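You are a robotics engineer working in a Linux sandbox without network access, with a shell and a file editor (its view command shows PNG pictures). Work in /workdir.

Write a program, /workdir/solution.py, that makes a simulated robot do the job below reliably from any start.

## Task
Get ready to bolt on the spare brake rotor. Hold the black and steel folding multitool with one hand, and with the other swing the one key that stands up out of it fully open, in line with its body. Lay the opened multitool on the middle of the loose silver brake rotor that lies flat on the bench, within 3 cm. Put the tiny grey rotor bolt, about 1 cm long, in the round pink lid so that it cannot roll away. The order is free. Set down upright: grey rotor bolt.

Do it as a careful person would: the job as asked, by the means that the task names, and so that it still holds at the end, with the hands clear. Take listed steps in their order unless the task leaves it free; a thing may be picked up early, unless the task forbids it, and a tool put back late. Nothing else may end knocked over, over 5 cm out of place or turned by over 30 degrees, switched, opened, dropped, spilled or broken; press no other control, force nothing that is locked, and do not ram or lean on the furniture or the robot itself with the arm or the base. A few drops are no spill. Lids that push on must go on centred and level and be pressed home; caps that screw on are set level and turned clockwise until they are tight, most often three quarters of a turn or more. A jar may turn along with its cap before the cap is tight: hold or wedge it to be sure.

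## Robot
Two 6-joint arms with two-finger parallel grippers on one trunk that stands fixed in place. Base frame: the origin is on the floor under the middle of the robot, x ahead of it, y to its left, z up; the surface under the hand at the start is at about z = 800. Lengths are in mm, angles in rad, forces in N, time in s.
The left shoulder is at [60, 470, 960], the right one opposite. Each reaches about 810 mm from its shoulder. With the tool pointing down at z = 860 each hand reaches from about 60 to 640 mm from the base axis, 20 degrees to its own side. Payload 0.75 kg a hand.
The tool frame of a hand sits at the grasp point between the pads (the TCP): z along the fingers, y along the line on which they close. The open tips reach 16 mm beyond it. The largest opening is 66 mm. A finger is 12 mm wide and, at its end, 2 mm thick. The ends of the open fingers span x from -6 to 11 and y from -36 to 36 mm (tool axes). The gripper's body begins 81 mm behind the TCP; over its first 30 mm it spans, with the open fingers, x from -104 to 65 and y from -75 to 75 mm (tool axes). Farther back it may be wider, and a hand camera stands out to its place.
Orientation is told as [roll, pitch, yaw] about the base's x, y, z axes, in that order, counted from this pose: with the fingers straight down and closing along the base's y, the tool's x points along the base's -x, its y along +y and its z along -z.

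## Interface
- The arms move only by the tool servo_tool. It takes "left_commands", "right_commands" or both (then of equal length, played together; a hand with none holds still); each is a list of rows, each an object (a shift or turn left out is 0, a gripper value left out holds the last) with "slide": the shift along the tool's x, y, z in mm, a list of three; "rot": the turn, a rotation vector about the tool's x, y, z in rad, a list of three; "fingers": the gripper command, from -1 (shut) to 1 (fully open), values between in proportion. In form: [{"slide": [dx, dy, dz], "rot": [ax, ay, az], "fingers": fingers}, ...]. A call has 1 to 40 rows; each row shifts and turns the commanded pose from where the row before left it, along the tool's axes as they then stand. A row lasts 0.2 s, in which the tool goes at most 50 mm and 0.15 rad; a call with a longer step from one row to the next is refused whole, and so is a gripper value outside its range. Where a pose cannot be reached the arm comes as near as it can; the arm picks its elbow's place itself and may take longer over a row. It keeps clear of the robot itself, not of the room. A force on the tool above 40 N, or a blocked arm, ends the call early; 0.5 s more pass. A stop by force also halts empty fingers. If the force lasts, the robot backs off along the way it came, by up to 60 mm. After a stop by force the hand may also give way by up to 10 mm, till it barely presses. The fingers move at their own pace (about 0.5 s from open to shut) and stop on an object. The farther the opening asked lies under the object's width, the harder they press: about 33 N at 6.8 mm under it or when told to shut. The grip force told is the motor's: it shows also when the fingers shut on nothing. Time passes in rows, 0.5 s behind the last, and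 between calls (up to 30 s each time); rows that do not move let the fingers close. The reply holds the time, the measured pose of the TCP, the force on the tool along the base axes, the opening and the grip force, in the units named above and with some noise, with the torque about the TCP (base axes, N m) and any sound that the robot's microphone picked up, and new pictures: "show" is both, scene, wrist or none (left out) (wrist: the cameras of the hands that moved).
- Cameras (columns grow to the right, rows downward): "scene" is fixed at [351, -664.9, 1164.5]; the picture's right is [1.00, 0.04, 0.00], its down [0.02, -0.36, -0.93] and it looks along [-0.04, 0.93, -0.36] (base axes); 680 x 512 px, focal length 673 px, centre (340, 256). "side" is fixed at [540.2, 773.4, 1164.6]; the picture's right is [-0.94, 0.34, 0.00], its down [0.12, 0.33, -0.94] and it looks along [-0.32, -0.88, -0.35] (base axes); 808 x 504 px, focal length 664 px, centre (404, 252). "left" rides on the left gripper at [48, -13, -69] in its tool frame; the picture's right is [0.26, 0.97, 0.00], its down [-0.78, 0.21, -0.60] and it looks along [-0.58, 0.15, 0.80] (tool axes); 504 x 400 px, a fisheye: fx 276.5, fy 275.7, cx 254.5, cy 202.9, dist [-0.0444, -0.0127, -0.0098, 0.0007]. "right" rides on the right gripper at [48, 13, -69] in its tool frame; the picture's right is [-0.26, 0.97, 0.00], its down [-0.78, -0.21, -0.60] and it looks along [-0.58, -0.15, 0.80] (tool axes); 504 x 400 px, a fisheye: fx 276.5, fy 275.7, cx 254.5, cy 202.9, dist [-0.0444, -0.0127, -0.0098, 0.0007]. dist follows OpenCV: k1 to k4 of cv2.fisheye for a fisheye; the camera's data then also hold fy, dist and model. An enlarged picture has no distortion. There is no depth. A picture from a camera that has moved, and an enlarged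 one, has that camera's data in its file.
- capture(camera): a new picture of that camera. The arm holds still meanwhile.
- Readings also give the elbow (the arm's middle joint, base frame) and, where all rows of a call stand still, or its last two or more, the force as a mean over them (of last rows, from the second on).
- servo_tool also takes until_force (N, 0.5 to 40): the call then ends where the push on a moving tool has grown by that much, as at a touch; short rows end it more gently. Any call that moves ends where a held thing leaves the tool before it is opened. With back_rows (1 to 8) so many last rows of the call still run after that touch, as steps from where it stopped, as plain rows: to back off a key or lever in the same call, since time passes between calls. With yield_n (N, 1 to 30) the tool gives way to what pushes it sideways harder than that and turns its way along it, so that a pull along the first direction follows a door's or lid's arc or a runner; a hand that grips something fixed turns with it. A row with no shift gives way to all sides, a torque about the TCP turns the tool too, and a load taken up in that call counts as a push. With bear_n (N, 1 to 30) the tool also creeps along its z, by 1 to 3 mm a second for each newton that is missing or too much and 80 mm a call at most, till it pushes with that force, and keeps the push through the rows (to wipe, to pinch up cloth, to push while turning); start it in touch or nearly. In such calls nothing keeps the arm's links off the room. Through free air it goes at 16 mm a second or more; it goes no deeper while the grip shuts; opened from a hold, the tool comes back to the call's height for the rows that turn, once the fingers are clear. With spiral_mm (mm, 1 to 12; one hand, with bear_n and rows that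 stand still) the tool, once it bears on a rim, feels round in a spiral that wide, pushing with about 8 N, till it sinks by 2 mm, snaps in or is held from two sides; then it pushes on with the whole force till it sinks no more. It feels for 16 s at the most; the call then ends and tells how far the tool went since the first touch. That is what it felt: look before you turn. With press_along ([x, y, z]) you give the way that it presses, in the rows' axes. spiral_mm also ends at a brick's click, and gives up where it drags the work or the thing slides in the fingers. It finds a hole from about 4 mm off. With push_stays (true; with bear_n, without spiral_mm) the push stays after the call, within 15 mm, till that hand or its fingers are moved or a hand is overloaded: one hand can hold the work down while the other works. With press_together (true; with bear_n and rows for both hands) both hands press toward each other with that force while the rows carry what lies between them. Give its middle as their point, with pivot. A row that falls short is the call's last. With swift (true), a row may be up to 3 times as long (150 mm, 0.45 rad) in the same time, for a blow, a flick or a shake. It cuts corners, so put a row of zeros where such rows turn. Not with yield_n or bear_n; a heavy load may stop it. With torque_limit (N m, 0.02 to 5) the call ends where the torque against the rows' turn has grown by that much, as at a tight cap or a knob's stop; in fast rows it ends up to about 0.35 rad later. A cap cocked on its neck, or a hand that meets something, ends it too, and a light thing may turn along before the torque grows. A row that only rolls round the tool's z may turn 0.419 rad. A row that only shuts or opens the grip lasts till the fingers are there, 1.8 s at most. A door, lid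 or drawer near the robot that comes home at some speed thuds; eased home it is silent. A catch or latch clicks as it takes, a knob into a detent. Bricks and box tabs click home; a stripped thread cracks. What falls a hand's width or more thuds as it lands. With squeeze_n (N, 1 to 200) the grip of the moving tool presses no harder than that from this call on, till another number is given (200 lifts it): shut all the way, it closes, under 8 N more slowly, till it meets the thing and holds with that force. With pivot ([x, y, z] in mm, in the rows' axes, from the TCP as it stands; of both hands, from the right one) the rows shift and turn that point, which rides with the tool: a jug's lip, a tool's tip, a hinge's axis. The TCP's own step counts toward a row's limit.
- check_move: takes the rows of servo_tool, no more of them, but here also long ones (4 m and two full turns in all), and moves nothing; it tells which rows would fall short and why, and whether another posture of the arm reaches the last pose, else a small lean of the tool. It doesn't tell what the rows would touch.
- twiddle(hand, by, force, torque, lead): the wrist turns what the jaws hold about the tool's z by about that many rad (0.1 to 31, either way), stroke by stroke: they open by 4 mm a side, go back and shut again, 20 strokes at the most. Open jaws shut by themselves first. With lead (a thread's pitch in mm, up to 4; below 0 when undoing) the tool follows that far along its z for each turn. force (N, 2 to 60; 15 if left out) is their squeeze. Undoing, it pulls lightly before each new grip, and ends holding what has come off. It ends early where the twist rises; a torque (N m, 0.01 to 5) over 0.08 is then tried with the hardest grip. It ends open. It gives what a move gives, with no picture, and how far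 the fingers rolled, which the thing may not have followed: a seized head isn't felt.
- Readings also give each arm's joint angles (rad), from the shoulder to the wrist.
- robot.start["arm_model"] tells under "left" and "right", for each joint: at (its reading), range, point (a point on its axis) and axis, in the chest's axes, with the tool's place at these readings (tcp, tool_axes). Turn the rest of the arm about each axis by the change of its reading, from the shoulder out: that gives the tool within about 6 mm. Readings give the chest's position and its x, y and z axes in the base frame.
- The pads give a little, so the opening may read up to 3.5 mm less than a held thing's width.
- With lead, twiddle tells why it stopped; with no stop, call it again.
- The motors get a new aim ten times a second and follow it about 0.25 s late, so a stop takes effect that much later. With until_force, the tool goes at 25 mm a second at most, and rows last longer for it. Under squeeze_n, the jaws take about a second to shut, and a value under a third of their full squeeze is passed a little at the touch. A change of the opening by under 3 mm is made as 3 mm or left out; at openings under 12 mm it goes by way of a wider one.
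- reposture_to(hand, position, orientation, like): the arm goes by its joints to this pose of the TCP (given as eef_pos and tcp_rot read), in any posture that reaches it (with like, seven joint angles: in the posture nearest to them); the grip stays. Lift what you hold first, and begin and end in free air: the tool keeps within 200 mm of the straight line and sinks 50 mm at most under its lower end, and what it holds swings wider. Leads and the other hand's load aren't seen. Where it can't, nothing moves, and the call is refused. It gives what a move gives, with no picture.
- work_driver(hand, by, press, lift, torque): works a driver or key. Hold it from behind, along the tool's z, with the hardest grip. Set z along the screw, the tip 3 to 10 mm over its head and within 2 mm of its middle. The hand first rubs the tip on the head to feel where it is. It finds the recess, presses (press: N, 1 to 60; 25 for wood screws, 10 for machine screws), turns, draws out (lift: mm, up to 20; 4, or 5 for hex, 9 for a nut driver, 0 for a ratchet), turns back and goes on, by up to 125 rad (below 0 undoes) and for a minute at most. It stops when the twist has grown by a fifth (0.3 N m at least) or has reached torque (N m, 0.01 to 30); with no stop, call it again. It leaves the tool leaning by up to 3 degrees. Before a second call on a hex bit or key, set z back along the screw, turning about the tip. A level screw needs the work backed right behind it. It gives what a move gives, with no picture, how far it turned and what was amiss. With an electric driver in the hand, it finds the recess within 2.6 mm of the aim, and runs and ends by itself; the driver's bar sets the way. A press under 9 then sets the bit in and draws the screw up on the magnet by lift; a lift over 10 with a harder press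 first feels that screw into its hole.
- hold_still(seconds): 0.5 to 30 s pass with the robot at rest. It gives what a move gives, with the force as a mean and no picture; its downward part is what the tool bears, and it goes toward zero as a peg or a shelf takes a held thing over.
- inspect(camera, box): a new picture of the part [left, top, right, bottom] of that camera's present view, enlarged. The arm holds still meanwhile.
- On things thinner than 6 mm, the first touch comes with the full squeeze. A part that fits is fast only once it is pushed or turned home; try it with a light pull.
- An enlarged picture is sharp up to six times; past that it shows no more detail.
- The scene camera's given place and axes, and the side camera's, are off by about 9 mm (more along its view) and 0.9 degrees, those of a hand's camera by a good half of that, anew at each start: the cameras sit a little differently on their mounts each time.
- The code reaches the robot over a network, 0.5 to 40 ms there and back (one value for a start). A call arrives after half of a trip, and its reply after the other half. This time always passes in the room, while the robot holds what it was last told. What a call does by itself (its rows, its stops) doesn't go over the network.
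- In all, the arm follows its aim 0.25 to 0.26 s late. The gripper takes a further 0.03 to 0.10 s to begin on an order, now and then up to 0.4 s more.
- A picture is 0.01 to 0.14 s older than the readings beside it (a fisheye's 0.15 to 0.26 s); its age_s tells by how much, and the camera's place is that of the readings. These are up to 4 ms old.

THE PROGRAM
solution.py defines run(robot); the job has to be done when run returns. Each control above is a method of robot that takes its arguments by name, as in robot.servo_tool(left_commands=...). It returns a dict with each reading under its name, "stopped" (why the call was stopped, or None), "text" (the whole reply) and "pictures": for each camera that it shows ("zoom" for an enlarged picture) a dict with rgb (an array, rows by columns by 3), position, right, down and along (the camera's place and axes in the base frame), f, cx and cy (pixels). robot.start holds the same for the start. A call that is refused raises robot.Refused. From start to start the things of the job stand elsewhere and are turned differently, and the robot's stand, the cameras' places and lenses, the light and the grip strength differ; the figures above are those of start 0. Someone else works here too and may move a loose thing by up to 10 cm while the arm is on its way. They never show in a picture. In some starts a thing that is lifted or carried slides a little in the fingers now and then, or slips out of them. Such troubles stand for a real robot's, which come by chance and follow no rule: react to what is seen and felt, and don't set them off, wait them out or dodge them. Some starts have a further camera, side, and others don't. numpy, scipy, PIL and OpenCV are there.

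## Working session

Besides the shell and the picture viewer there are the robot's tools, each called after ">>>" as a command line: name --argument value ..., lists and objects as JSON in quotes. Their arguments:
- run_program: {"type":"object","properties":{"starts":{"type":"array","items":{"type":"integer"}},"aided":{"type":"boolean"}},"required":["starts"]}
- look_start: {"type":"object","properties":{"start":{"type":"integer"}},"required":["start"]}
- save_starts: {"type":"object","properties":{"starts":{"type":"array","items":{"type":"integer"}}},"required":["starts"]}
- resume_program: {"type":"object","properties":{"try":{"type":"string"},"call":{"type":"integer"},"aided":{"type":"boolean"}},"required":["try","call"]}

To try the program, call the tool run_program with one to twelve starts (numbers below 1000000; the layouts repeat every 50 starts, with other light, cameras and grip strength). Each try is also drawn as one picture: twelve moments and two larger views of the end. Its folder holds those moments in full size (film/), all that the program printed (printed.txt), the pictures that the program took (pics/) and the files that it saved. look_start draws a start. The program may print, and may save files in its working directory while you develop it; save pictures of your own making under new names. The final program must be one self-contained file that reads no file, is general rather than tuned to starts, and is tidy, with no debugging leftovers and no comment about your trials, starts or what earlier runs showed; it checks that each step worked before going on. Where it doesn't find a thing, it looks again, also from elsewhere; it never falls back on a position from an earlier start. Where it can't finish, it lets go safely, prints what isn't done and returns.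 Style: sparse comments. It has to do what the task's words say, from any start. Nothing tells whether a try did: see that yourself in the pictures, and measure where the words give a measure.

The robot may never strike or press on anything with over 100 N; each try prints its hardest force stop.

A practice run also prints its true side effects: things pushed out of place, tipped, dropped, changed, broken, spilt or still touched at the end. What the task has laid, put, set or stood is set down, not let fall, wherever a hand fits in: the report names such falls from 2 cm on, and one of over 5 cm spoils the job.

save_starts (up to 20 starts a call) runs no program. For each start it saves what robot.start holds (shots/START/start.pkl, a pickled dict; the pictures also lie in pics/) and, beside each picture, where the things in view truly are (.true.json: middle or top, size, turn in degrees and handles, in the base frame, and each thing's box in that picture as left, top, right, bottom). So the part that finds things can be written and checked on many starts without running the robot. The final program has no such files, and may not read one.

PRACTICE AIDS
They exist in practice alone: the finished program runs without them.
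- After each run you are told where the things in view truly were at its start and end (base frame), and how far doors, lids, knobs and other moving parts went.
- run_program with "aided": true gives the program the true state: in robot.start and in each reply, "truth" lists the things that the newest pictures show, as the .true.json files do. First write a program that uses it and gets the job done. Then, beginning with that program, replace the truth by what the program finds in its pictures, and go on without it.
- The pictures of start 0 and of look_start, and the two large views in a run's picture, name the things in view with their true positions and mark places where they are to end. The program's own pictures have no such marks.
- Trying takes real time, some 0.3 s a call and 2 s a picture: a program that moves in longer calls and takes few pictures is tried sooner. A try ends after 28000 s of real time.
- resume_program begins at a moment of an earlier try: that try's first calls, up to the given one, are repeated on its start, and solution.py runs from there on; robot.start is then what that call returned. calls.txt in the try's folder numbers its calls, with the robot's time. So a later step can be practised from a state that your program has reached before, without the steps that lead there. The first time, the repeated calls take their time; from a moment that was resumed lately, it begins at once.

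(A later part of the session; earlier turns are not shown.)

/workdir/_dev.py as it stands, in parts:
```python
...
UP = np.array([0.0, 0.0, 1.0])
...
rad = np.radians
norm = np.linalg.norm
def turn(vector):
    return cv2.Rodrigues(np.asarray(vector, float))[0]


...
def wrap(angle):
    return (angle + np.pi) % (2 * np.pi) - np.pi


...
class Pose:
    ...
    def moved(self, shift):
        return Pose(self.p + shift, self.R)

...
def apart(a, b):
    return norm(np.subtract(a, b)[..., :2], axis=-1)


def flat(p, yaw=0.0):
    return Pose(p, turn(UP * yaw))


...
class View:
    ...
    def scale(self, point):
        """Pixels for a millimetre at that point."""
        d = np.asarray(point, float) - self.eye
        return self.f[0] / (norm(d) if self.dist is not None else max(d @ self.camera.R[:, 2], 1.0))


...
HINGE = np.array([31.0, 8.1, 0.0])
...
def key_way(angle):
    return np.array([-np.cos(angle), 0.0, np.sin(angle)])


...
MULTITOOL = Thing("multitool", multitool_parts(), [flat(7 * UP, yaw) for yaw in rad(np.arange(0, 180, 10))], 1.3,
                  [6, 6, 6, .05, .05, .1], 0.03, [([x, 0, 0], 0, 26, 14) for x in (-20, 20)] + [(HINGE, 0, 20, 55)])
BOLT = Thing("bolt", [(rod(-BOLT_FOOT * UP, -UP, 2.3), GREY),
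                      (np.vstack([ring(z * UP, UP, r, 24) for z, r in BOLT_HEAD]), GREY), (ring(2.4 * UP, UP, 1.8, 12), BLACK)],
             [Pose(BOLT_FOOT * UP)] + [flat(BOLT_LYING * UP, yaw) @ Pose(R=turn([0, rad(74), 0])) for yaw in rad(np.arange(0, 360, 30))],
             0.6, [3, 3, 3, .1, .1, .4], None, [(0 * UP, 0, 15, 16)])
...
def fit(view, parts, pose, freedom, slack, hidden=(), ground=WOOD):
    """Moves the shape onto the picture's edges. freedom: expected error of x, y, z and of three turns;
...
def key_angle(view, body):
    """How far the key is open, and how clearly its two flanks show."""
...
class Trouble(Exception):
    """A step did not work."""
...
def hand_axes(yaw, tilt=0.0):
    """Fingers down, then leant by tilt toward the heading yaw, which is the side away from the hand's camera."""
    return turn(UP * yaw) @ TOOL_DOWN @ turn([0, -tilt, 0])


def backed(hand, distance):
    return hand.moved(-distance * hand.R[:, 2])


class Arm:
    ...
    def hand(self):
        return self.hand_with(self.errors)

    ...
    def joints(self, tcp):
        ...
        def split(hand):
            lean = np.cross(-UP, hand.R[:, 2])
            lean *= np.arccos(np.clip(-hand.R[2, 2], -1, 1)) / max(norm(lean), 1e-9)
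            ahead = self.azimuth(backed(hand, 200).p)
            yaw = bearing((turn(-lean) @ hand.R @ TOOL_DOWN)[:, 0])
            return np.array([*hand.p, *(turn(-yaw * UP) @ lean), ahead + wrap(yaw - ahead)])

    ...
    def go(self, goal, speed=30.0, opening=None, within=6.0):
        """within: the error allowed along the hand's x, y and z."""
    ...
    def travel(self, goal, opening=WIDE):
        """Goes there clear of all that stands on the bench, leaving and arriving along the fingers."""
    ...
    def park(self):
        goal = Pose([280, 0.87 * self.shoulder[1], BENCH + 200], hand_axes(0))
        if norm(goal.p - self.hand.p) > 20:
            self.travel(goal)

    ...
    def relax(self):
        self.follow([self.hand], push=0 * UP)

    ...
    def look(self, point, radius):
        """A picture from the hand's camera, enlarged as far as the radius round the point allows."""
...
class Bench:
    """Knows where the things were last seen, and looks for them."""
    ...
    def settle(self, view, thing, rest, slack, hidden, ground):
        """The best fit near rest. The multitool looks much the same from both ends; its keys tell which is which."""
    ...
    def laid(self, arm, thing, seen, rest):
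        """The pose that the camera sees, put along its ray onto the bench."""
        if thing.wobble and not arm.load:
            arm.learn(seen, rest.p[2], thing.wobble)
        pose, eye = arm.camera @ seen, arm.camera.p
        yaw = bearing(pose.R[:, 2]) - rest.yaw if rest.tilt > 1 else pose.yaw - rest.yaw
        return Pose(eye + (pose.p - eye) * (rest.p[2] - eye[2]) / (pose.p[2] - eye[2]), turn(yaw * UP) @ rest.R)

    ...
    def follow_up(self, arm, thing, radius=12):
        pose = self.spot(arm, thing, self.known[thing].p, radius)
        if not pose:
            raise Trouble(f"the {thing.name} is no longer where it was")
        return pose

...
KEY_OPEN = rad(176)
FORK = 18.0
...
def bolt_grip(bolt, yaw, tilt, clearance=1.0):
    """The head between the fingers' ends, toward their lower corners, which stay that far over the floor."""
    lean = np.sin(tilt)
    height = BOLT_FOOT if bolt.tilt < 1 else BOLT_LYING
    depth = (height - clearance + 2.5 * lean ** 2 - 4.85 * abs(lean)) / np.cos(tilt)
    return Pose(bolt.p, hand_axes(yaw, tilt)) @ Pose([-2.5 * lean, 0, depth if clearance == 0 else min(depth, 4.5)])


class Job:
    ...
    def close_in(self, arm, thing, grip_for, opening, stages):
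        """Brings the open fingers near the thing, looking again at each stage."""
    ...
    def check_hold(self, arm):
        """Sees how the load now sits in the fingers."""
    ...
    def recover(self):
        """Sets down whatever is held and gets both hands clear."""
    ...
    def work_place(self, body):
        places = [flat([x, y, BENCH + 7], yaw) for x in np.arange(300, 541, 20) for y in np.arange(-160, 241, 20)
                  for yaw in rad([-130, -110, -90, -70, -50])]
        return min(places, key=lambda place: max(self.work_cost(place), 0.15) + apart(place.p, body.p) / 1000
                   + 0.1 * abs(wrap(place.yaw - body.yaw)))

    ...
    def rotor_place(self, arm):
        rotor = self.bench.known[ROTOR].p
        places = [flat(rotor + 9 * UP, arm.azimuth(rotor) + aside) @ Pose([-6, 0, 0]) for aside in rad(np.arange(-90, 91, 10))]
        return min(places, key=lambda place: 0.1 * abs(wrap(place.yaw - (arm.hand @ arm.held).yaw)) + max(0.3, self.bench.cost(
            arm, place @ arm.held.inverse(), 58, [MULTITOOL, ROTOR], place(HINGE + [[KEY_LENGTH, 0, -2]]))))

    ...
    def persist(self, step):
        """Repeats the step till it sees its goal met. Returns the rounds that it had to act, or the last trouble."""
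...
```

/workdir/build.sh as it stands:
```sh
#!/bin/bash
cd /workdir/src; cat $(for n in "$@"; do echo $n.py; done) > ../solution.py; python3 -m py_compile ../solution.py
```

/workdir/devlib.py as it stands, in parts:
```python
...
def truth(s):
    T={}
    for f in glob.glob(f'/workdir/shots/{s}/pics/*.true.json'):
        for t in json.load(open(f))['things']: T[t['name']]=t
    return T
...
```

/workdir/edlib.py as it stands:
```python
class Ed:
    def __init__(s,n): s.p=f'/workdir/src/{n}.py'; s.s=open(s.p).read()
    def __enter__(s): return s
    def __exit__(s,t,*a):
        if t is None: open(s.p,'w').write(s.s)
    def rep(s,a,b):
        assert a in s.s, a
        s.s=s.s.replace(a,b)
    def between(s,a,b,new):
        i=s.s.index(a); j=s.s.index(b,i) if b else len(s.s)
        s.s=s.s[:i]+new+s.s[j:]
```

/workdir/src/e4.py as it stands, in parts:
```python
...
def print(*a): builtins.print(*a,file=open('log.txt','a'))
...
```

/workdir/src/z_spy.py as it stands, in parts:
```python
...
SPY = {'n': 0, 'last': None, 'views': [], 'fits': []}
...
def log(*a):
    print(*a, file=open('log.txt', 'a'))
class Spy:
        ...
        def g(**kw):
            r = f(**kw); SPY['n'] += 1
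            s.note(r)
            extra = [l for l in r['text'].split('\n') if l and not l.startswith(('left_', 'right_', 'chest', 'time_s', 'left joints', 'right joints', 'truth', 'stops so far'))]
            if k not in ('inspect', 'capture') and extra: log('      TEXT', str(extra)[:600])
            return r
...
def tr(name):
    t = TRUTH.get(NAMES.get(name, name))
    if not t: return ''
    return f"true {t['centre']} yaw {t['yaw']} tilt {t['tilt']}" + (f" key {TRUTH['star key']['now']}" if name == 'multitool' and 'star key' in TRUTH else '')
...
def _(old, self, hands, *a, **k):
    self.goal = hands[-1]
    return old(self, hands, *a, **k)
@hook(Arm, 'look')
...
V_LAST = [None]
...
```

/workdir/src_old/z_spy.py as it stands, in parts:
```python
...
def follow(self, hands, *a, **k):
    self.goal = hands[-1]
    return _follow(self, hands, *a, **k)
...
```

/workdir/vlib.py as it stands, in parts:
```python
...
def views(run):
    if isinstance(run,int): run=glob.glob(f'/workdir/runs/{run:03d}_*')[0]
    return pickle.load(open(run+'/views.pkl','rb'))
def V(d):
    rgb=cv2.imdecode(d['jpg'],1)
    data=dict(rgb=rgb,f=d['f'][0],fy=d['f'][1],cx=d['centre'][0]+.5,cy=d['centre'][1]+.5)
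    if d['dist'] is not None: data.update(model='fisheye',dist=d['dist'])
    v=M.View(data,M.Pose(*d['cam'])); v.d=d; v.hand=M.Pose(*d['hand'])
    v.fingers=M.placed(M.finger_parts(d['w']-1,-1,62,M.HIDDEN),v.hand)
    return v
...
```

View /workdir/v/a.png

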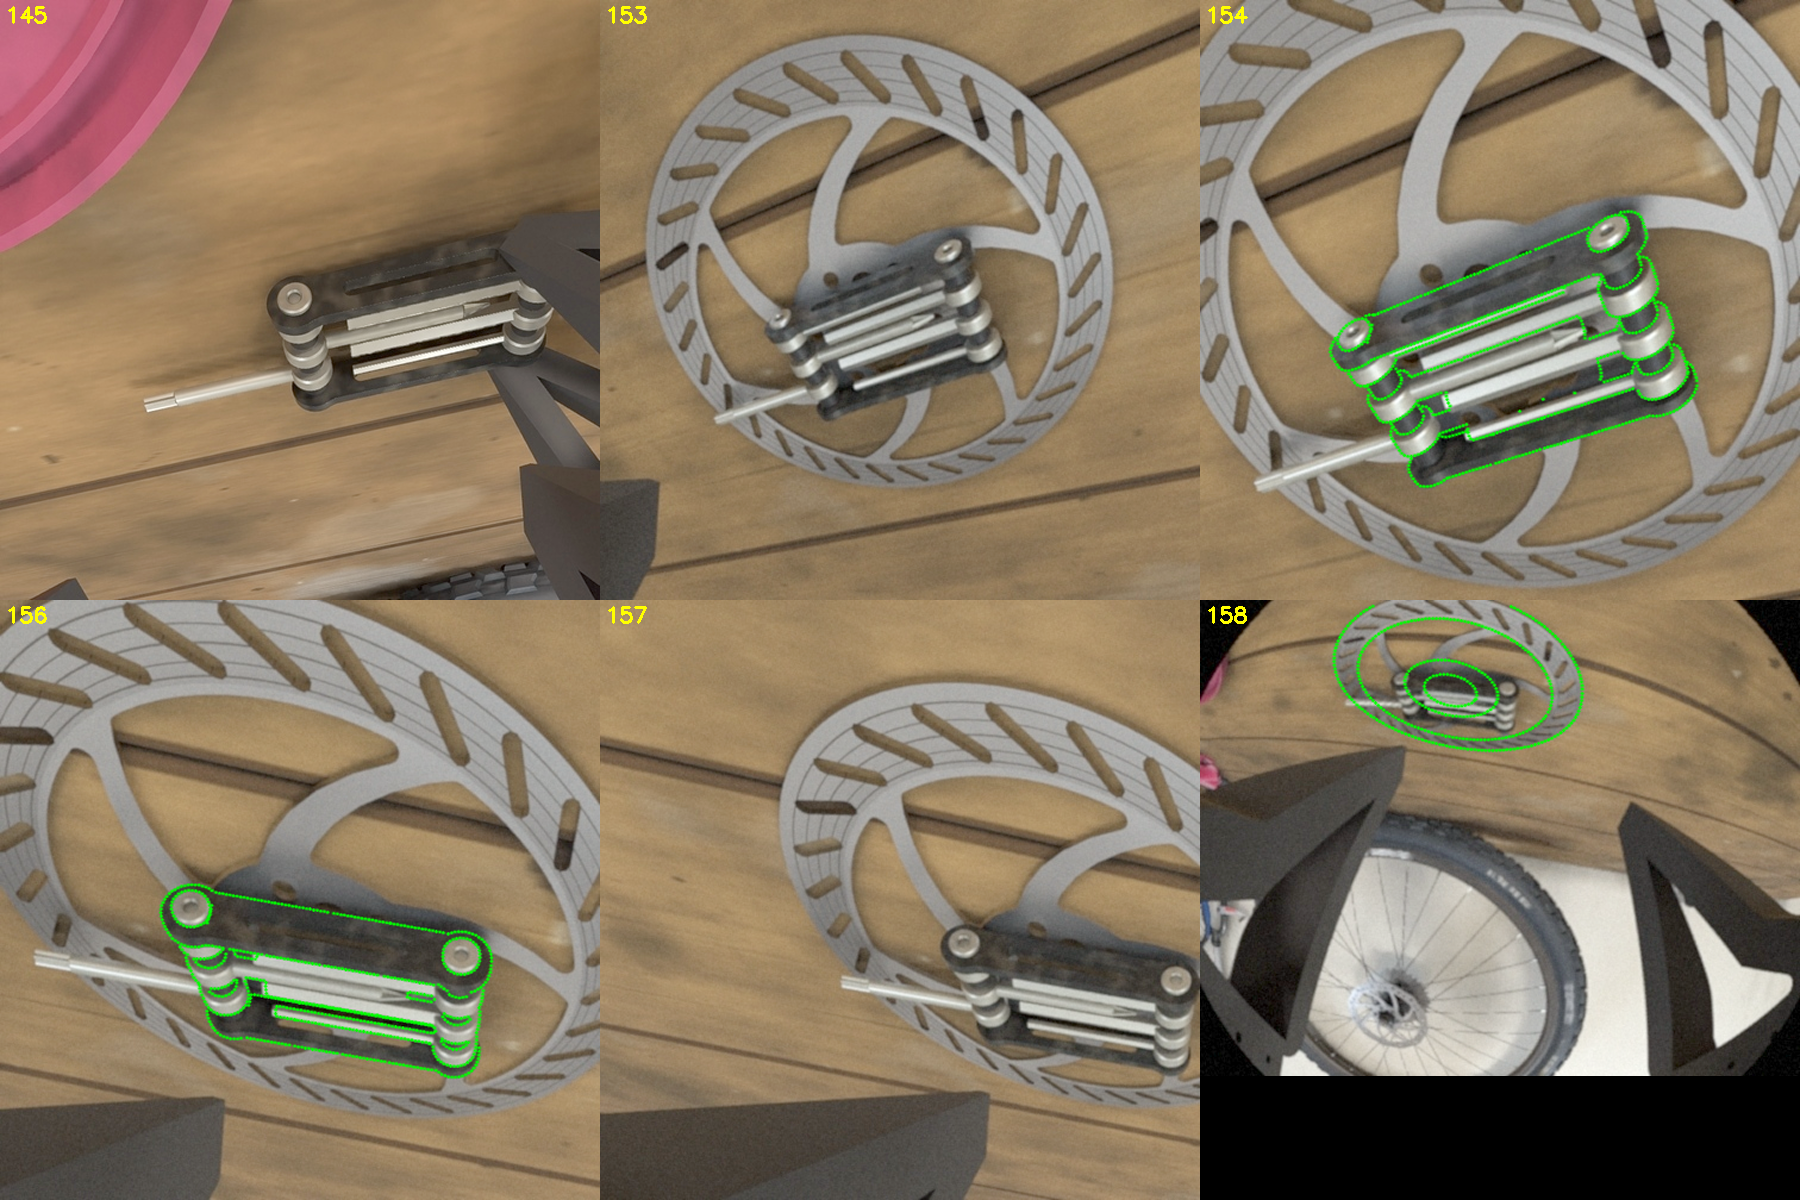

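```bash
cd /workdir && python3 - <<'E'
from edlib import Ed
with Ed('d_job') as e:
    e.between("        ends = []\n","    def laid(",'''        fits = [fit(view, thing.parts, rest @ flat([0, aside, 0], yaw), thing.freedom, slack, hidden)
                for aside in (0, -4.5, 4.5) for yaw in (0, -0.07, 0.07)]
        fits.sort(key=lambda found: -found[1])
        ends = [fit(view, thing.parts, pose @ flat(0 * UP, end), thing.freedom, 6, hidden)
                for pose, _ in fits[:3] for end in (0, np.pi)]
        return max(ends, key=lambda found: found[1] + 0.2 * key_angle(view, found[0])[1])

''')
E
cat > t13.py <<'E'
from vlib import *
import time
B=M.Bench.__new__(M.Bench)
for run in map(int,sys.argv[1:]):
  for rd in glob.glob(f'runs/{run:03d}_*'):
    vs=views(rd); out=[]
    for i,d in enumerate(vs):
        f=[x for x in d['fits'] if x[0]=='multitool']
        if len(f)<4: continue
        v=V(d); rest=M.Pose(*f[-1][1]); t=time.time()
        p,s=B.settle(v,M.MULTITOOL,rest,v.scale(rest.p)*(1.3+2.2+.5),v.fingers,0)
        old=M.Pose(*f[-1][2]); T=d['truth']['folding multitool']
        out.append(f"{i}:{f[-1][3]:.2f}>{s:.2f}"+('' if abs(M.wrap(p.yaw-np.radians(T['yaw'])))<.3 else ' FLIP')+(f" d{M.norm(p.p-old.p):.1f}" if M.norm(p.p-old.p)>1 else ''))
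    print(rd,f'{time.time()-t:.1f}s',' '.join(out))
E
python3 t13.py 18 22
```

```text
Traceback (most recent call last):
  File "/workdir/t13.py", line 14, in <module>
    print(rd,f'{time.time()-t:.1f}s',' '.join(out))
                            ^
NameError: name 't' is not defined
```

```bash
cd /workdir && sed -i 's/^B=M.Bench/t=0;B=M.Bench/' t13.py && python3 t13.py 19 21 22
```

```text
runs/019_start13 0.5s 31:0.69>0.67 33:0.88>0.83 37:0.77>0.74 38:0.70>0.69 39:0.74>0.72 41:0.69>0.66 44:0.64>0.66 45:0.64>0.65 47:0.69>0.66 49:0.87>0.80 53:0.73>0.71 54:0.75>0.71 55:0.76>0.71 57:0.69>0.68 60:0.62>0.63 61:0.63>0.64 63:0.68>0.68 65:0.83>0.77
runs/021_start13 0.7s 6:0.71>0.67 8:0.80>0.75 11:0.71>0.70 12:0.67>0.67 13:0.78>0.68 FLIP 21:0.75>0.74 d1.2 23:0.79>0.73 26:0.74>0.71 27:0.72>0.71 28:0.77>0.74 31:0.74>0.72 33:0.79>0.73 36:0.74>0.72 37:0.72>0.71 38:0.74>0.74 41:0.74>0.73 d1.0 43:0.78>0.76 46:0.71>0.72 47:0.67>0.65 48:0.74>0.70
runs/022_start13 0.6s 38:0.70>0.65 40:0.84>0.79 44:0.76>0.73 45:0.69>0.67 46:0.72>0.68 48:0.79>0.78 51:0.74>0.70 52:0.72>0.69 54:0.72>0.68 56:0.89>0.85 60:0.73>0.72 61:0.70>0.68 62:0.70>0.67 64:0.82>0.79 67:0.72>0.69 68:0.68>0.66 86:0.79>0.75 89:0.72>0.70 90:0.69>0.67 97:0.78>0.76 100:0.71>0.68 101:0.67>0.64 103:0.72>0.67 105:0.82>0.79 109:0.73>0.73 110:0.70>0.68 111:0.71>0.67 113:0.78>0.76 116:0.71>0.69 117:0.68>0.66 124:0.77>0.74 127:0.70>0.66 128:0.65>0.64 144:0.78>0.76 154:0.56>0.53 FLIP 156:0.77>0.74 163:0.56>0.57 165:0.77>0.71
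```

```bash
cd /workdir && python3 - <<'E'
from edlib import Ed
with Ed('d_job') as e:
    e.rep("if share > (0.35 if thing is BOLT and score > 0.65 else 0.55):","if share > (0.35 if thing is BOLT and score > 0.65 else 0.45 if thing is MULTITOOL else 0.55):")
    e.rep("        return max(ends, key=lambda found: found[1] + 0.2 * key_angle(view, found[0])[1])\n",
"""        last = self.known.get(thing, rest)
        trust = 0.06 if self.key_seen and apart(last.p, rest.p) < 30 else 0
        return max(ends, key=lambda found: found[1] + 0.2 * key_angle(view, found[0])[1] + trust * np.cos(found[0].yaw - last.yaw))
""")
    e.rep("self.known, self.leads = {}, {}","self.known, self.leads, self.key_seen = {}, {}, False")
    e.rep("    def align(self, arm, thing):",'''    def key(self, arm):
        """How far the multitool's key is open, as the arm's camera now shows it."""
        body = self.follow_up(arm, MULTITOOL, 30)
        view = arm.look(body(HINGE / 2), 72)
        angle, clarity = key_angle(view, body)
        if clarity < 0.5:
            self.key_seen = False
            raise Trouble("the key is not to be seen")
        self.key_seen = True
        return angle

    def align(self, arm, thing):''')
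    e.rep("FORK = 18.0\n","CROSS, FORK = 40.0, 18.0  # the openings for the key's first and last stretch\n")
    e.between("def key_fork(","def bolt_grip(",'''def key_cross(body, angle, gap=0.0):
    """The flat of one finger across the upright key, that far behind it."""
    axes = turn([0, rad(8), 0]) @ hand_axes(np.pi / 2, rad(48))
    behind = gap + 1 + 9 * abs(np.sin(angle - rad(92)))
    return body @ Pose(HINGE + 41 * key_way(angle), axes) @ Pose([0, behind - CROSS / 2, 12])


def key_fork(body, angle, gap=0.0):
    """The end of one finger on the leaning key, square to its way and that far behind it."""
    lean, way = np.interp(angle, rad([100, 180]), rad([3, 16])), key_way(angle + np.pi / 2)
    axes = turn(rad(27) * way) @ turn([0, lean, 0]) @ hand_axes(np.pi / 2)
    return body @ Pose(HINGE + 39 * key_way(angle) - (2.2 + gap) * way, axes) @ Pose([-0.7, -FORK / 2, 0])


''')
    e.between("        for angle in (rad(70), np.pi) if cost","    def work_place(",'''        for push, angle in ((key_cross, 70), (key_cross, 125), (key_fork, 125), (key_fork, 180)) if cost < 1.5 else ():
            cost = max(cost, self.bench.cost(self.right, push(body, rad(angle)), FORK, [MULTITOOL]))
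        return cost

''')
    e.between("        body = self.bench.follow_up(arm, MULTITOOL, 30)\n        return key_angle(arm.look(body(HINGE), 62), body)[0]","    def rotor_place(",'''        return self.bench.key(arm)

    def stroke(self, body, push, angle, end, step):
        """Drives the key along its arc, as hard as its hinge asks, and follows the body where its holder yields."""
        arm, holder = self.right, self.left
        force = np.array([5.0, 0, 0])
        for _ in range(20):
            last, angle, before = angle, min(angle + step, end), holder.hand.p
            frame = body.R @ np.transpose([key_way(angle + np.pi / 2), key_way(angle), [0, 1, 0]])
            arm.follow([push(body, a) for a in np.linspace(last, angle, 4)[1:]], push=frame @ force)
            body = body.moved(holder.hand.p - before)
            behind = (push(body, angle).p - arm.hand.p) @ frame
            force = np.clip(force + 0.5 * behind, [0, -6, -6], [30, 6, 6])
            self.note(body, angle, behind, force)
            if last == end or (angle == end and behind[0] < 2) or norm(behind[1:]) > 14:
                break
            if behind[0] > 8 and angle < end:
                angle -= step / 2
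        arm.relax()
        self.bench.known[MULTITOOL] = body
        return angle

    def note(self, *a):
        pass

    def swing_key(self):
        arm, holder, bench = self.right, self.left, self.bench
        for _ in range(7):
            arm.travel(backed(key_cross(bench.known[MULTITOOL], rad(90)), 60), CROSS)
            angle = bench.key(arm)
            if angle > KEY_OPEN:
                break
            holder.follow([holder.hand] * 3, push=-14 * UP)
            if angle < rad(112):
                body = bench.follow_up(arm, MULTITOOL, 12)
                arm.go(backed(key_cross(body, angle, 6), 30), 12, within=4)
                arm.go(key_cross(body, angle, 6), 10, within=4)
                self.stroke(body, key_cross, angle, rad(130), rad(12))
            else:
                body = self.close_in(arm, MULTITOOL, lambda pose: key_fork(pose, angle, 4), FORK, (50, 12))
                arm.go(key_fork(body, angle, 2), 8, within=(1.3, 2, 2))
                self.stroke(body, key_fork, angle, rad(186), rad(9))
            arm.go(backed(arm.hand, 25), 10, within=12)
            holder.relax()
        else:
            raise Trouble("the key does not open")
        arm.park()
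        self.check_hold(holder)

''')
    e.between("    def run(self):","def run(robot)",'''    def run(self):
        steps = {"the bolt upright in the lid": self.bolt_step, "the opened multitool on the rotor": self.multitool_step}
        results = {}
        for turn_number, goal in enumerate(list(steps) * 3):
            results[goal] = self.persist(steps[goal])
            if turn_number and not (isinstance(results[goal], int) and results[goal]):
                break
        self.recover()
        for goal, result in results.items():
            if isinstance(result, Trouble):
                print(f"Not done: {goal}, because {result}.")


''')
with Ed('z_spy') as e:
    e.rep("            r = f(**kw); SPY['n'] += 1\n","            t0 = time.time(); r = f(**kw); SPY['n'] += 1; SPY['calls'].append((k, t0, time.time() - t0, r.get('time_s'), len(kw.get('left_commands') or kw.get('right_commands') or [])))\n")
    e.rep("'fits': []}\nNAMES","'fits': [], 'calls': [], 'moves': []}\nNAMES")
    e.rep("    try: old(self, aims, opening)\n    finally:\n        r = SPY['last'];","    q0 = self.q; j0 = SPY['last'][self.name + '_joint angles']\n    try: old(self, aims, opening)\n    finally:\n        SPY['moves'].append(dict(n=SPY['n'], arm=self.name, q0=q0, j0=j0, aims=np.array([self.joints(a) for a in aims]), q=self.q, j=SPY['last'][self.name + '_joint angles'], F=SPY['last'][self.name + '_contact_force'], M=SPY['last'][self.name + '_moment'], lags=self.lags.copy(), load=bool(self.load), kind=SPY.pop('kind', None)))\n        r = SPY['last'];")
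    e.rep("    self.goal = hands[-1]\n","    self.goal = hands[-1]; SPY['kind'] = 'push' if k.get('push') is not None else 'trim' if k.get('trim') else 'go'\n")
    e.rep("pickle.dump(SPY['views'], open('views.pkl', 'wb'))","pickle.dump(SPY['views'], open('views.pkl', 'wb')); pickle.dump((SPY['calls'], SPY['moves']), open('moves.pkl', 'wb'))")
    e.between("    v = V_LAST[0]; k = key_angle","V_LAST = [None]",'''    r = SPY['last']
    log(f"  STEP aim {np.degrees(angle):.0f} behind", behind, 'force', force, 'body', body.p, tr('multitool'), 'Fl', np.round(r['left_contact_force']).astype(int))
''')
    e.rep("for n in 'find'.split()","for n in 'find key'.split()")
    e.rep("*[getattr(x, 'name', x.p","*[getattr(x, '__name__', None) or getattr(x, 'name', x.p")
E
sed -i 's/^    return old(self, hands, \*a, \*\*k)/    return old(self, hands, *a, **k)/' src/z_spy.py; ./build.sh a_geom b_view c_arm d_job z_spy; python3 - <<'E'
from devlib import *
for s in range(50):
    T=truth(s); g=lambda n:np.round(T[n]['centre'][:2]).astype(int) if n in T else None
    print(s,'M',g('folding multitool'),'R',g('slotted brake rotor'),'L',g('pink tub lid'),'B',g('spare bolt'),end=' | ' if s%2==0 else '\n')
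E
```

```text
0 M [504 -90] R [397 266] L [330 -19] B [ 350 -213] | 1 M [ 496 -168] R [311  91] L [ 328 -135] B [ 420 -346]
2 M [470 -66] R [367 202] L [318 -65] B [ 532 -216] | 3 M [494 -88] R [368 246] L [317 -81] B [ 517 -155]
4 M [501  53] R [389 299] L [301 -39] B [507 -63] | 5 M [565  18] R [487 255] L [395 -47] B [ 455 -227]
6 M [ 561 -158] R [360 228] L [ 373 -114] B [ 575 -229] | 7 M [ 435 -182] R [375 214] L [315  -9] B [ 537 -181]
8 M [591  73] R [461 159] L [ 360 -153] B [ 509 -214] | 9 M [509 -59] R [478 161] L [ 330 -208] B [ 481 -333]
10 M [481 -94] R [487 210] L [ 311 -140] B [ 429 -254] | 11 M [485  63] R [433 236] L [337 -58] B [ 401 -266]
12 M [514   9] R [348 145] L [ 322 -107] B [ 401 -251] | 13 M [455  17] R [426 185] L [316 -74] B [464 -95]
14 M [591 -39] R [528 150] L [416 -80] B [ 374 -250] | 15 M [ 570 -142] R [411 144] L [390 -94] B [ 528 -100]
16 M [523 -97] R [497 223] L [320 -89] B [ 473 -141] | 17 M [490 -31] R [408 289] L [326 -22] B [ 483 -126]
18 M [537 -31] R [362 235] L [ 311 -240] B [ 470 -228] | 19 M [490  63] R [361 245] L [ 340 -206] B [ 529 -224]
20 M [536  49] R [399 251] L [ 365 -166] B [ 506 -171] | 21 M [569   2] R [377 136] L [ 391 -100] B [ 404 -262]
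22 M [522 -26] R [313 167] L [ 344 -189] B [ 480 -241] | 23 M [475 -40] R [358 249] L [320 -53] B [ 531 -205]
24 M [531  43] R [431 194] L [355 -53] B [ 415 -281] | 25 M [503 104] R [310 162] L [311 -74] B [ 531 -173]
26 M [531 -40] R [495 142] L [330 -56] B [ 501 -241] | 27 M [522 -90] R [369 195] L [337 -45] B [ 377 -306]
28 M [538 152] R [369 257] L [385 -17] B [ 554 -152] | 29 M [563 -10] R [401 286] L [378 -46] B [ 433 -269]
30 M [511 162] R [373 310] L [334  -6] B [ 315 -169] | 31 M [530 101] R [314 260] L [329 -33] B [ 398 -207]
32 M [527  50] R [377 326] L [347  14] B [ 335 -198] | 33 M [542 -84] R [336 210] L [329 -19] B [ 446 -181]
34 M [ 576 -134] R [532 200] L [401 -53] B [ 541 -358] | 35 M [510 168] R [349 277] L [352  78] B [ 462 -259]
36 M [532 -66] R [377 248] L [323  18] B [ 417 -168] | 37 M [534 -76] R [326 130] L [ 334 -126] B [ 363 -259]
38 M [477  65] R [309 247] L [ 310 -132] B [ 468 -109] | 39 M [ 594 -173] R [461 240] L [355 -35] B [ 505 -157]
40 M [572  18] R [407 257] L [405 -30] B [597 -89] | 41 M [536 -59] R [391 223] L [ 364 -144] B [ 482 -285]
42 M [565 -50] R [521 231] L [ 377 -110] B [ 494 -260] | 43 M [558  34] R [362 120] L [ 367 -212] B [ 536 -183]
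44 M [487 -59] R [369 255] L [ 318 -156] B [ 362 -337] | 45 M [522  18] R [437 229] L [ 348 -107] B [ 450 -375]
46 M [ 546 -124] R [353 298] L [320 -56] B [ 379 -217] | 47 M [483 128] R [325 176] L [ 304 -139] B [ 508 -198]
48 M [ 470 -138] R [352 253] L [340 -80] B [ 453 -286] | 49 M [438  24] R [397 172] L [ 321 -135] B [ 498 -157]
```

>>> run_program --starts '[1,8,35,39,40,49]' --aided true

```text
start 1: the program ran to its end; ended at 287 s after 206 calls; force stops 1, the hardest at 47 N; side effects: none; picture: runs/023_start1/film.png
truly, at the start (base frame, mm): folding multitool middle [496.0, -168.0, 807.0], turned -90.0 degrees; star key middle [504.0, -194.0, 821.0], turned to 70.0 degrees (shut 0.0, open 180.0); slotted brake rotor middle [311.0, 91.0, 801.0], turned -8.0 degrees; spare bolt middle [420.0, -346.0, 805.0], turned -136.0 degrees; pink lid top [328.0, -135.0, 802.0], turned -68.0 degrees; pink tub lid middle [328.0, -135.0, 806.0], turned -68.0 degrees; four millimetre key middle [488.0, -153.0, 807.0], turned to -0.0 degrees (shut 0.0, open 180.0); five millimetre key middle [499.0, -156.0, 807.0], turned to -0.0 degrees (shut 0.0, open 180.0); thinnest hex key middle [509.0, -146.0, 807.0], turned to -0.0 degrees (shut 0.0, open 180.0); three millimetre key middle [482.0, -187.0, 807.0], turned to -0.0 degrees (shut 0.0, open 180.0); cross-head key middle [493.0, -186.0, 807.0], turned to -0.0 degrees (shut 0.0, open 180.0); pink rag middle [624.0, -474.0, 816.0], its own corners [[625.0, -324.0, 803.0], [603.0, -574.0, 803.0], [605.0, -617.0, 806.0], [737.0, -409.0, 808.0]], 38% lying open
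truly, at the end (base frame, mm): folding multitool middle [496.0, -168.0, 807.0], turned -90.0 degrees; star key middle [504.0, -194.0, 821.0], turned to 70.0 degrees (shut 0.0, open 180.0); slotted brake rotor middle [311.0, 91.0, 801.0], turned -8.0 degrees; spare bolt middle [318.0, -145.0, 807.0], turned -106.0 degrees; pink lid top [330.0, -127.0, 802.0], turned -70.0 degrees; three millimetre key middle [482.0, -187.0, 807.0], turned to -0.0 degrees (shut 0.0, open 180.0); cross-head key middle [493.0, -186.0, 807.0], turned to -0.0 degrees (shut 0.0, open 180.0); four millimetre key middle [488.0, -153.0, 807.0], turned to -0.0 degrees (shut 0.0, open 180.0); five millimetre key middle [499.0, -156.0, 807.0], turned to -0.0 degrees (shut 0.0, open 180.0); thinnest hex key middle [509.0, -146.0, 807.0], turned to -0.0 degrees (shut 0.0, open 180.0); pink tub lid middle [330.0, -127.0, 806.0], turned -70.0 degrees; pink rag middle [624.0, -474.0, 816.0], its own corners [[625.0, -324.0, 803.0], [603.0, -574.0, 803.0], [605.0, -617.0, 806.0], [737.0, -409.0, 808.0]], 38% lying open; combination pliers middle [761.0, -407.0, 805.0], turned -173.0 degrees; pliers handle middle [757.0, -425.0, 805.0], turned to 0.0 degrees (shut 0.0, open 32.0); green star driver middle [380.0, 779.0, 806.0], turned -90.0 degrees; long cap bolt middle [786.0, -449.0, 803.0], turned -167.0 degrees
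truly, parts that move: star key turns from 0 (shut) to 180 (open) degrees: 70 at the start, 70 to 70 on the way, 70 at the end; four millimetre key turns from 0 (shut) to 180 (open) degrees: -0 at the start, -0 to -0 on the way, -0 at the end; five millimetre key turns from 0 (shut) to 180 (open) degrees: -0 at the start, -0 to -0 on the way, -0 at the end; thinnest hex key turns from 0 (shut) to 180 (open) degrees: -0 at the start, -0 to -0 on the way, -0 at the end; three millimetre key turns from 0 (shut) to 180 (open) degrees: -0 at the start, -0 to -0 on the way, -0 at the end; cross-head key turns from 0 (shut) to 180 (open) degrees: -0 at the start, -0 to -0 on the way, -0 at the end; pliers handle turns from 0 (shut) to 32 (open) degrees: 0 at the start, 0 to 0 on the way, 0 at the end
Not done: the opened multitool on the rotor, because the right hand does not get to its place.

start 8: the program ran to its end; ended at 443 s after 328 calls; force stops 0; side effects: none; picture: runs/023_start8/film.png
truly, at the start (base frame, mm): folding multitool middle [591.0, 73.0, 807.0], turned -90.0 degrees; star key middle [599.0, 47.0, 821.0], turned to 70.0 degrees (shut 0.0, open 180.0); slotted brake rotor middle [461.0, 159.0, 801.0], turned 76.0 degrees; spare bolt middle [509.0, -214.0, 805.0], turned -99.0 degrees; pink lid top [360.0, -153.0, 802.0], turned -170.0 degrees; green star driver middle [430.0, 829.0, 806.0], turned -90.0 degrees; pink tub lid middle [360.0, -153.0, 806.0], turned -170.0 degrees; tyre lever middle [549.0, 903.0, 803.0], turned -86.0 degrees; tyre lever middle [586.0, 902.0, 803.0], turned -94.0 degrees; three millimetre key middle [578.0, 54.0, 807.0], turned to -0.0 degrees (shut 0.0, open 180.0); right rim feeler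 middle [530.0, 1094.0, 922.0], slid to 0.0 (shut 0.0, open 12.0); cross-head key middle [588.0, 55.0, 807.0], turned to -0.0 degrees (shut 0.0, open 180.0)
truly, at the end (base frame, mm): folding multitool middle [463.0, 168.0, 809.0], turned -88.0 degrees; star key middle [472.0, 122.0, 809.0], turned to 180.0 degrees (shut 0.0, open 180.0); slotted brake rotor middle [461.0, 159.0, 801.0], turned 76.0 degrees; spare bolt middle [347.0, -167.0, 807.0], turned -15.0 degrees; pink lid top [360.0, -153.0, 802.0], turned -170.0 degrees; pink tub lid middle [360.0, -153.0, 806.0], turned -170.0 degrees; four millimetre key middle [454.0, 183.0, 809.0], turned to -0.0 degrees (shut 0.0, open 180.0); thinnest hex key middle [476.0, 190.0, 809.0], turned to -0.0 degrees (shut 0.0, open 180.0); five millimetre key middle [465.0, 180.0, 809.0], turned to -0.0 degrees (shut 0.0, open 180.0); three millimetre key middle [450.0, 148.0, 809.0], turned to -0.0 degrees (shut 0.0, open 180.0); cross-head key middle [461.0, 150.0, 809.0], turned to -0.0 degrees (shut 0.0, open 180.0); pink rag middle [674.0, -424.0, 816.0], its own corners [[675.0, -274.0, 803.0], [653.0, -524.0, 803.0], [655.0, -567.0, 806.0], [787.0, -359.0, 808.0]], 38% lying open
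truly, parts that move: star key turns from 0 (shut) to 180 (open) degrees: 70 at the start, 70 to 180 on the way, 180 at the end; three millimetre key turns from 0 (shut) to 180 (open) degrees: -0 at the start, -0 to -0 on the way, -0 at the end; right rim feeler slides from 0 (shut) to 12 (open) mm: 0 at the start, 0 to 0 on the way, 0 at the end; cross-head key turns from 0 (shut) to 180 (open) degrees: -0 at the start, -0 to -0 on the way, -0 at the end; four millimetre key turns from 0 (shut) to 180 (open) degrees: -0 at the start, -0 to -0 on the way, -0 at the end; five millimetre key turns from 0 (shut) to 180 (open) degrees: -0 at the start, -0 to -0 on the way, -0 at the end; thinnest hex key turns from 0 (shut) to 180 (open) degrees: -0 at the start, -0 to -0 on the way, -0 at the end; pliers handle turns from 0 (shut) to 32 (open) degrees: 0 at the start, 0 to 0 on the way, 0 at the end

start 35: the program ran to its end; ended at 314 s after 222 calls; force stops 0; side effects: none; picture: runs/023_start35/film.png
truly, at the start (base frame, mm): folding multitool middle [510.0, 168.0, 807.0], turned -90.0 degrees; star key middle [518.0, 142.0, 821.0], turned to 70.0 degrees (shut 0.0, open 180.0); slotted brake rotor middle [349.0, 277.0, 801.0], turned 84.0 degrees; spare bolt middle [462.0, -259.0, 805.0], turned 96.0 degrees; pink lid top [352.0, 78.0, 802.0], turned 91.0 degrees; four millimetre key middle [502.0, 183.0, 807.0], turned to -0.0 degrees (shut 0.0, open 180.0); five millimetre key middle [513.0, 181.0, 807.0], turned to -0.0 degrees (shut 0.0, open 180.0); three millimetre key middle [497.0, 149.0, 807.0], turned to -0.0 degrees (shut 0.0, open 180.0); thinnest hex key middle [523.0, 190.0, 807.0], turned to -0.0 degrees (shut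 0.0, open 180.0); cross-head key middle [507.0, 150.0, 807.0], turned to -0.0 degrees (shut 0.0, open 180.0); pink tub lid middle [352.0, 78.0, 806.0], turned 91.0 degrees
truly, at the end (base frame, mm): folding multitool middle [352.0, 283.0, 809.0], turned -82.0 degrees; star key middle [366.0, 239.0, 809.0], turned to 180.0 degrees (shut 0.0, open 180.0); slotted brake rotor middle [349.0, 277.0, 801.0], turned 84.0 degrees; spare bolt middle [344.0, 59.0, 807.0], turned 175.0 degrees; pink lid top [352.0, 79.0, 802.0], turned 91.0 degrees; four millimetre key middle [342.0, 298.0, 809.0], turned to -0.0 degrees (shut 0.0, open 180.0); thinnest hex key middle [363.0, 307.0, 809.0], turned to -0.0 degrees (shut 0.0, open 180.0); five millimetre key middle [353.0, 296.0, 809.0], turned to -0.0 degrees (shut 0.0, open 180.0); three millimetre key middle [341.0, 262.0, 809.0], turned to -0.0 degrees (shut 0.0, open 180.0); cross-head key middle [352.0, 266.0, 809.0], turned to -0.0 degrees (shut 0.0, open 180.0); pink tub lid middle [352.0, 79.0, 806.0], turned 91.0 degrees; grey shop towel middle [429.0, -750.0, 806.0], its own corners [[288.0, -599.0, 805.0], [302.0, -896.0, 803.0], [557.0, -900.0, 807.0], [568.0, -603.0, 803.0]], 89% lying open; pink rag middle [674.0, -374.0, 816.0], its own corners [[675.0, -223.0, 803.0], [653.0, -474.0, 803.0], [656.0, -517.0, 806.0], [787.0, -308.0, 808.0]], 38% lying open
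truly, parts that move: star key turns from 0 (shut) to 180 (open) degrees: 70 at the start, 70 to 180 on the way, 180 at the end; four millimetre key turns from 0 (shut) to 180 (open) degrees: -0 at the start, -0 to -0 on the way, -0 at the end; five millimetre key turns from 0 (shut) to 180 (open) degrees: -0 at the start, -0 to -0 on the way, -0 at the end; three millimetre key turns from 0 (shut) to 180 (open) degrees: -0 at the start, -0 to -0 on the way, -0 at the end; thinnest hex key turns from 0 (shut) to 180 (open) degrees: -0 at the start, -0 to -0 on the way, -0 at the end; cross-head key turns from 0 (shut) to 180 (open) degrees: -0 at the start, -0 to -0 on the way, -0 at the end; pliers handle turns from 0 (shut) to 32 (open) degrees: 0 at the start, 0 to 0 on the way, 0 at the end

start 39: the program ran to its end; ended at 328 s after 236 calls; force stops 0; side effects: none; picture: runs/023_start39/film.png
truly, at the start (base frame, mm): folding multitool middle [594.0, -173.0, 807.0], turned -90.0 degrees; star key middle [602.0, -199.0, 821.0], turned to 70.0 degrees (shut 0.0, open 180.0); slotted brake rotor middle [461.0, 240.0, 801.0], turned 114.0 degrees; spare bolt middle [505.0, -157.0, 805.0], turned -8.0 degrees; pink lid top [355.0, -35.0, 802.0], turned -2.0 degrees; pink tub lid middle [355.0, -35.0, 806.0], turned -2.0 degrees; three millimetre key middle [580.0, -192.0, 807.0], turned to -0.0 degrees (shut 0.0, open 180.0); cross-head key middle [591.0, -191.0, 807.0], turned to -0.0 degrees (shut 0.0, open 180.0); four millimetre key middle [586.0, -158.0, 807.0], turned to -0.0 degrees (shut 0.0, open 180.0); five millimetre key middle [597.0, -161.0, 807.0], turned to -0.0 degrees (shut 0.0, open 180.0); thinnest hex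 key middle [607.0, -152.0, 807.0], turned to -0.0 degrees (shut 0.0, open 180.0); pink rag middle [674.0, -474.0, 816.0], its own corners [[675.0, -324.0, 803.0], [653.0, -574.0, 803.0], [655.0, -617.0, 806.0], [787.0, -409.0, 808.0]], 38% lying open
truly, at the end (base frame, mm): folding multitool middle [465.0, 245.0, 809.0], turned -101.0 degrees; star key middle [465.0, 199.0, 809.0], turned to 180.0 degrees (shut 0.0, open 180.0); slotted brake rotor middle [461.0, 240.0, 801.0], turned 114.0 degrees; spare bolt middle [345.0, -55.0, 807.0], turned 13.0 degrees; pink lid top [355.0, -35.0, 802.0], turned -2.0 degrees; four millimetre key middle [460.0, 262.0, 809.0], turned to -0.0 degrees (shut 0.0, open 180.0); five millimetre key middle [470.0, 257.0, 809.0], turned to -0.0 degrees (shut 0.0, open 180.0); three millimetre key middle [448.0, 229.0, 809.0], turned to -0.0 degrees (shut 0.0, open 180.0); thinnest hex key middle [482.0, 264.0, 809.0], turned to -0.0 degrees (shut 0.0, open 180.0); cross-head key middle [459.0, 228.0, 809.0], turned to -0.0 degrees (shut 0.0, open 180.0); green star driver middle [430.0, 779.0, 806.0], turned -90.0 degrees; pink tub lid middle [355.0, -35.0, 806.0], turned -2.0 degrees; pink rag middle [674.0, -474.0, 816.0], its own corners [[675.0, -324.0, 803.0], [653.0, -574.0, 803.0], [655.0, -617.0, 806.0], [787.0, -409.0, 808.0]], 38% lying open
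truly, parts that move: star key turns from 0 (shut) to 180 (open) degrees: 70 at the start, 70 to 180 on the way, 180 at the end; three millimetre key turns from 0 (shut) to 180 (open) degrees: -0 at the start, -0 to -0 on the way, -0 at the end; cross-head key turns from 0 (shut) to 180 (open) degrees: -0 at the start, -0 to -0 on the way, -0 at the end; four millimetre key turns from 0 (shut) to 180 (open) degrees: -0 at the start, -0 to -0 on the way, -0 at the end; five millimetre key turns from 0 (shut) to 180 (open) degrees: -0 at the start, -0 to -0 on the way, -0 at the end; thinnest hex key turns from 0 (shut) to 180 (open) degrees: -0 at the start, -0 to -0 on the way, -0 at the end; pliers handle turns from 0 (shut) to 32 (open) degrees: 0 at the start, 0 to 0 on the way, 0 at the end

start 40: the program ran to its end; ended at 480 s after 322 calls; force stops 0; side effects: spare bolt tipped; picture: runs/023_start40/film.png
truly, at the start (base frame, mm): folding multitool middle [572.0, 18.0, 807.0], turned -90.0 degrees; star key middle [580.0, -8.0, 821.0], turned to 70.0 degrees (shut 0.0, open 180.0); slotted brake rotor middle [407.0, 257.0, 801.0], turned 130.0 degrees; spare bolt middle [597.0, -89.0, 805.0], turned 166.0 degrees; pink lid top [405.0, -30.0, 802.0], turned 8.0 degrees; pink tub lid middle [405.0, -30.0, 806.0], turned 8.0 degrees; four millimetre key middle [564.0, 33.0, 807.0], turned to -0.0 degrees (shut 0.0, open 180.0); three millimetre key middle [559.0, -1.0, 807.0], turned to -0.0 degrees (shut 0.0, open 180.0); five millimetre key middle [575.0, 31.0, 807.0], turned to -0.0 degrees (shut 0.0, open 180.0); cross-head key middle [569.0, 0.0, 807.0], turned to -0.0 degrees (shut 0.0, open 180.0); thinnest hex key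 middle [585.0, 40.0, 807.0], turned to -0.0 degrees (shut 0.0, open 180.0)
truly, at the end (base frame, mm): folding multitool middle [408.0, 260.0, 809.0], turned -92.0 degrees; star key middle [415.0, 214.0, 809.0], turned to 180.0 degrees (shut 0.0, open 180.0); slotted brake rotor middle [407.0, 257.0, 801.0], turned 130.0 degrees; spare bolt middle [539.0, -54.0, 803.0], turned -154.0 degrees; pink lid top [405.0, -30.0, 802.0], turned 8.0 degrees; pink tub lid middle [405.0, -30.0, 806.0], turned 8.0 degrees; four millimetre key middle [401.0, 276.0, 809.0], turned to -0.0 degrees (shut 0.0, open 180.0); five millimetre key middle [412.0, 273.0, 809.0], turned to -0.0 degrees (shut 0.0, open 180.0); thinnest hex key middle [423.0, 281.0, 809.0], turned to -0.0 degrees (shut 0.0, open 180.0); three millimetre key middle [394.0, 241.0, 809.0], turned to -0.0 degrees (shut 0.0, open 180.0); cross-head key middle [405.0, 243.0, 809.0], turned to -0.0 degrees (shut 0.0, open 180.0); cable adjuster middle [869.0, -201.0, 804.0], turned 132.0 degrees; pink rag middle [674.0, -424.0, 816.0], its own corners [[675.0, -273.0, 803.0], [653.0, -524.0, 803.0], [656.0, -567.0, 806.0], [787.0, -358.0, 808.0]], 38% lying open; combination pliers middle [811.0, -357.0, 805.0], turned -173.0 degrees; green star driver middle [430.0, 829.0, 806.0], turned -90.0 degrees; pliers handle middle [808.0, -375.0, 805.0], turned to 0.0 degrees (shut 0.0, open 32.0)
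truly, parts that move: star key turns from 0 (shut) to 180 (open) degrees: 70 at the start, 70 to 180 on the way, 180 at the end; four millimetre key turns from 0 (shut) to 180 (open) degrees: -0 at the start, -0 to -0 on the way, -0 at the end; three millimetre key turns from 0 (shut) to 180 (open) degrees: -0 at the start, -0 to -0 on the way, -0 at the end; five millimetre key turns from 0 (shut) to 180 (open) degrees: -0 at the start, -0 to -0 on the way, -0 at the end; cross-head key turns from 0 (shut) to 180 (open) degrees: -0 at the start, -0 to -0 on the way, -0 at the end; thinnest hex key turns from 0 (shut) to 180 (open) degrees: -0 at the start, -0 to -0 on the way, -0 at the end; pliers handle turns from 0 (shut) to 32 (open) degrees: 0 at the start, 0 to 0 on the way, 0 at the end
gave up

start 49: the program ran to its end; ended at 314 s after 227 calls; force stops 0; side effects: none; picture: runs/023_start49/film.png
truly, at the start (base frame, mm): folding multitool middle [438.0, 24.0, 807.0], turned -90.0 degrees; star key middle [446.0, -2.0, 821.0], turned to 70.0 degrees (shut 0.0, open 180.0); slotted brake rotor middle [397.0, 172.0, 801.0], turned -161.0 degrees; spare bolt middle [498.0, -157.0, 805.0], turned -140.0 degrees; pink lid top [321.0, -135.0, 802.0], turned -94.0 degrees; pink tub lid middle [321.0, -135.0, 806.0], turned -94.0 degrees; four millimetre key middle [430.0, 39.0, 807.0], turned to -0.0 degrees (shut 0.0, open 180.0); three millimetre key middle [425.0, 5.0, 807.0], turned to -0.0 degrees (shut 0.0, open 180.0); five millimetre key middle [441.0, 37.0, 807.0], turned to -0.0 degrees (shut 0.0, open 180.0); cross-head key middle [435.0, 6.0, 807.0], turned to -0.0 degrees (shut 0.0, open 180.0); thinnest hex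 key middle [452.0, 46.0, 807.0], turned to -0.0 degrees (shut 0.0, open 180.0); pink rag middle [624.0, -424.0, 816.0], its own corners [[625.0, -274.0, 803.0], [603.0, -524.0, 803.0], [605.0, -567.0, 806.0], [737.0, -359.0, 808.0]], 38% lying open
truly, at the end (base frame, mm): folding multitool middle [401.0, 178.0, 809.0], turned -100.0 degrees; star key middle [401.0, 131.0, 809.0], turned to 180.0 degrees (shut 0.0, open 180.0); slotted brake rotor middle [397.0, 172.0, 801.0], turned -161.0 degrees; spare bolt middle [309.0, -149.0, 807.0], turned -164.0 degrees; pink lid top [321.0, -135.0, 802.0], turned -94.0 degrees; four millimetre key middle [396.0, 194.0, 809.0], turned to -0.0 degrees (shut 0.0, open 180.0); thinnest hex key middle [418.0, 197.0, 809.0], turned to -0.0 degrees (shut 0.0, open 180.0); five millimetre key middle [406.0, 190.0, 809.0], turned to -0.0 degrees (shut 0.0, open 180.0); three millimetre key middle [384.0, 161.0, 809.0], turned to -0.0 degrees (shut 0.0, open 180.0); cross-head key middle [395.0, 161.0, 809.0], turned to -0.0 degrees (shut 0.0, open 180.0); pink tub lid middle [321.0, -135.0, 806.0], turned -94.0 degrees; pink rag middle [624.0, -424.0, 816.0], its own corners [[625.0, -274.0, 803.0], [603.0, -524.0, 803.0], [605.0, -567.0, 806.0], [737.0, -359.0, 808.0]], 38% lying open; green star driver middle [380.0, 829.0, 806.0], turned -90.0 degrees
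truly, parts that move: star key turns from 0 (shut) to 180 (open) degrees: 70 at the start, 70 to 180 on the way, 180 at the end; four millimetre key turns from 0 (shut) to 180 (open) degrees: -0 at the start, -0 to -0 on the way, -0 at the end; three millimetre key turns from 0 (shut) to 180 (open) degrees: -0 at the start, -0 to -0 on the way, -0 at the end; five millimetre key turns from 0 (shut) to 180 (open) degrees: -0 at the start, -0 to -0 on the way, -0 at the end; cross-head key turns from 0 (shut) to 180 (open) degrees: -0 at the start, -0 to -0 on the way, -0 at the end; thinnest hex key turns from 0 (shut) to 180 (open) degrees: -0 at the start, -0 to -0 on the way, -0 at the end; pliers handle turns from 0 (shut) to 32 (open) degrees: 0 at the start, 0 to 0 on the way, 0 at the end
```

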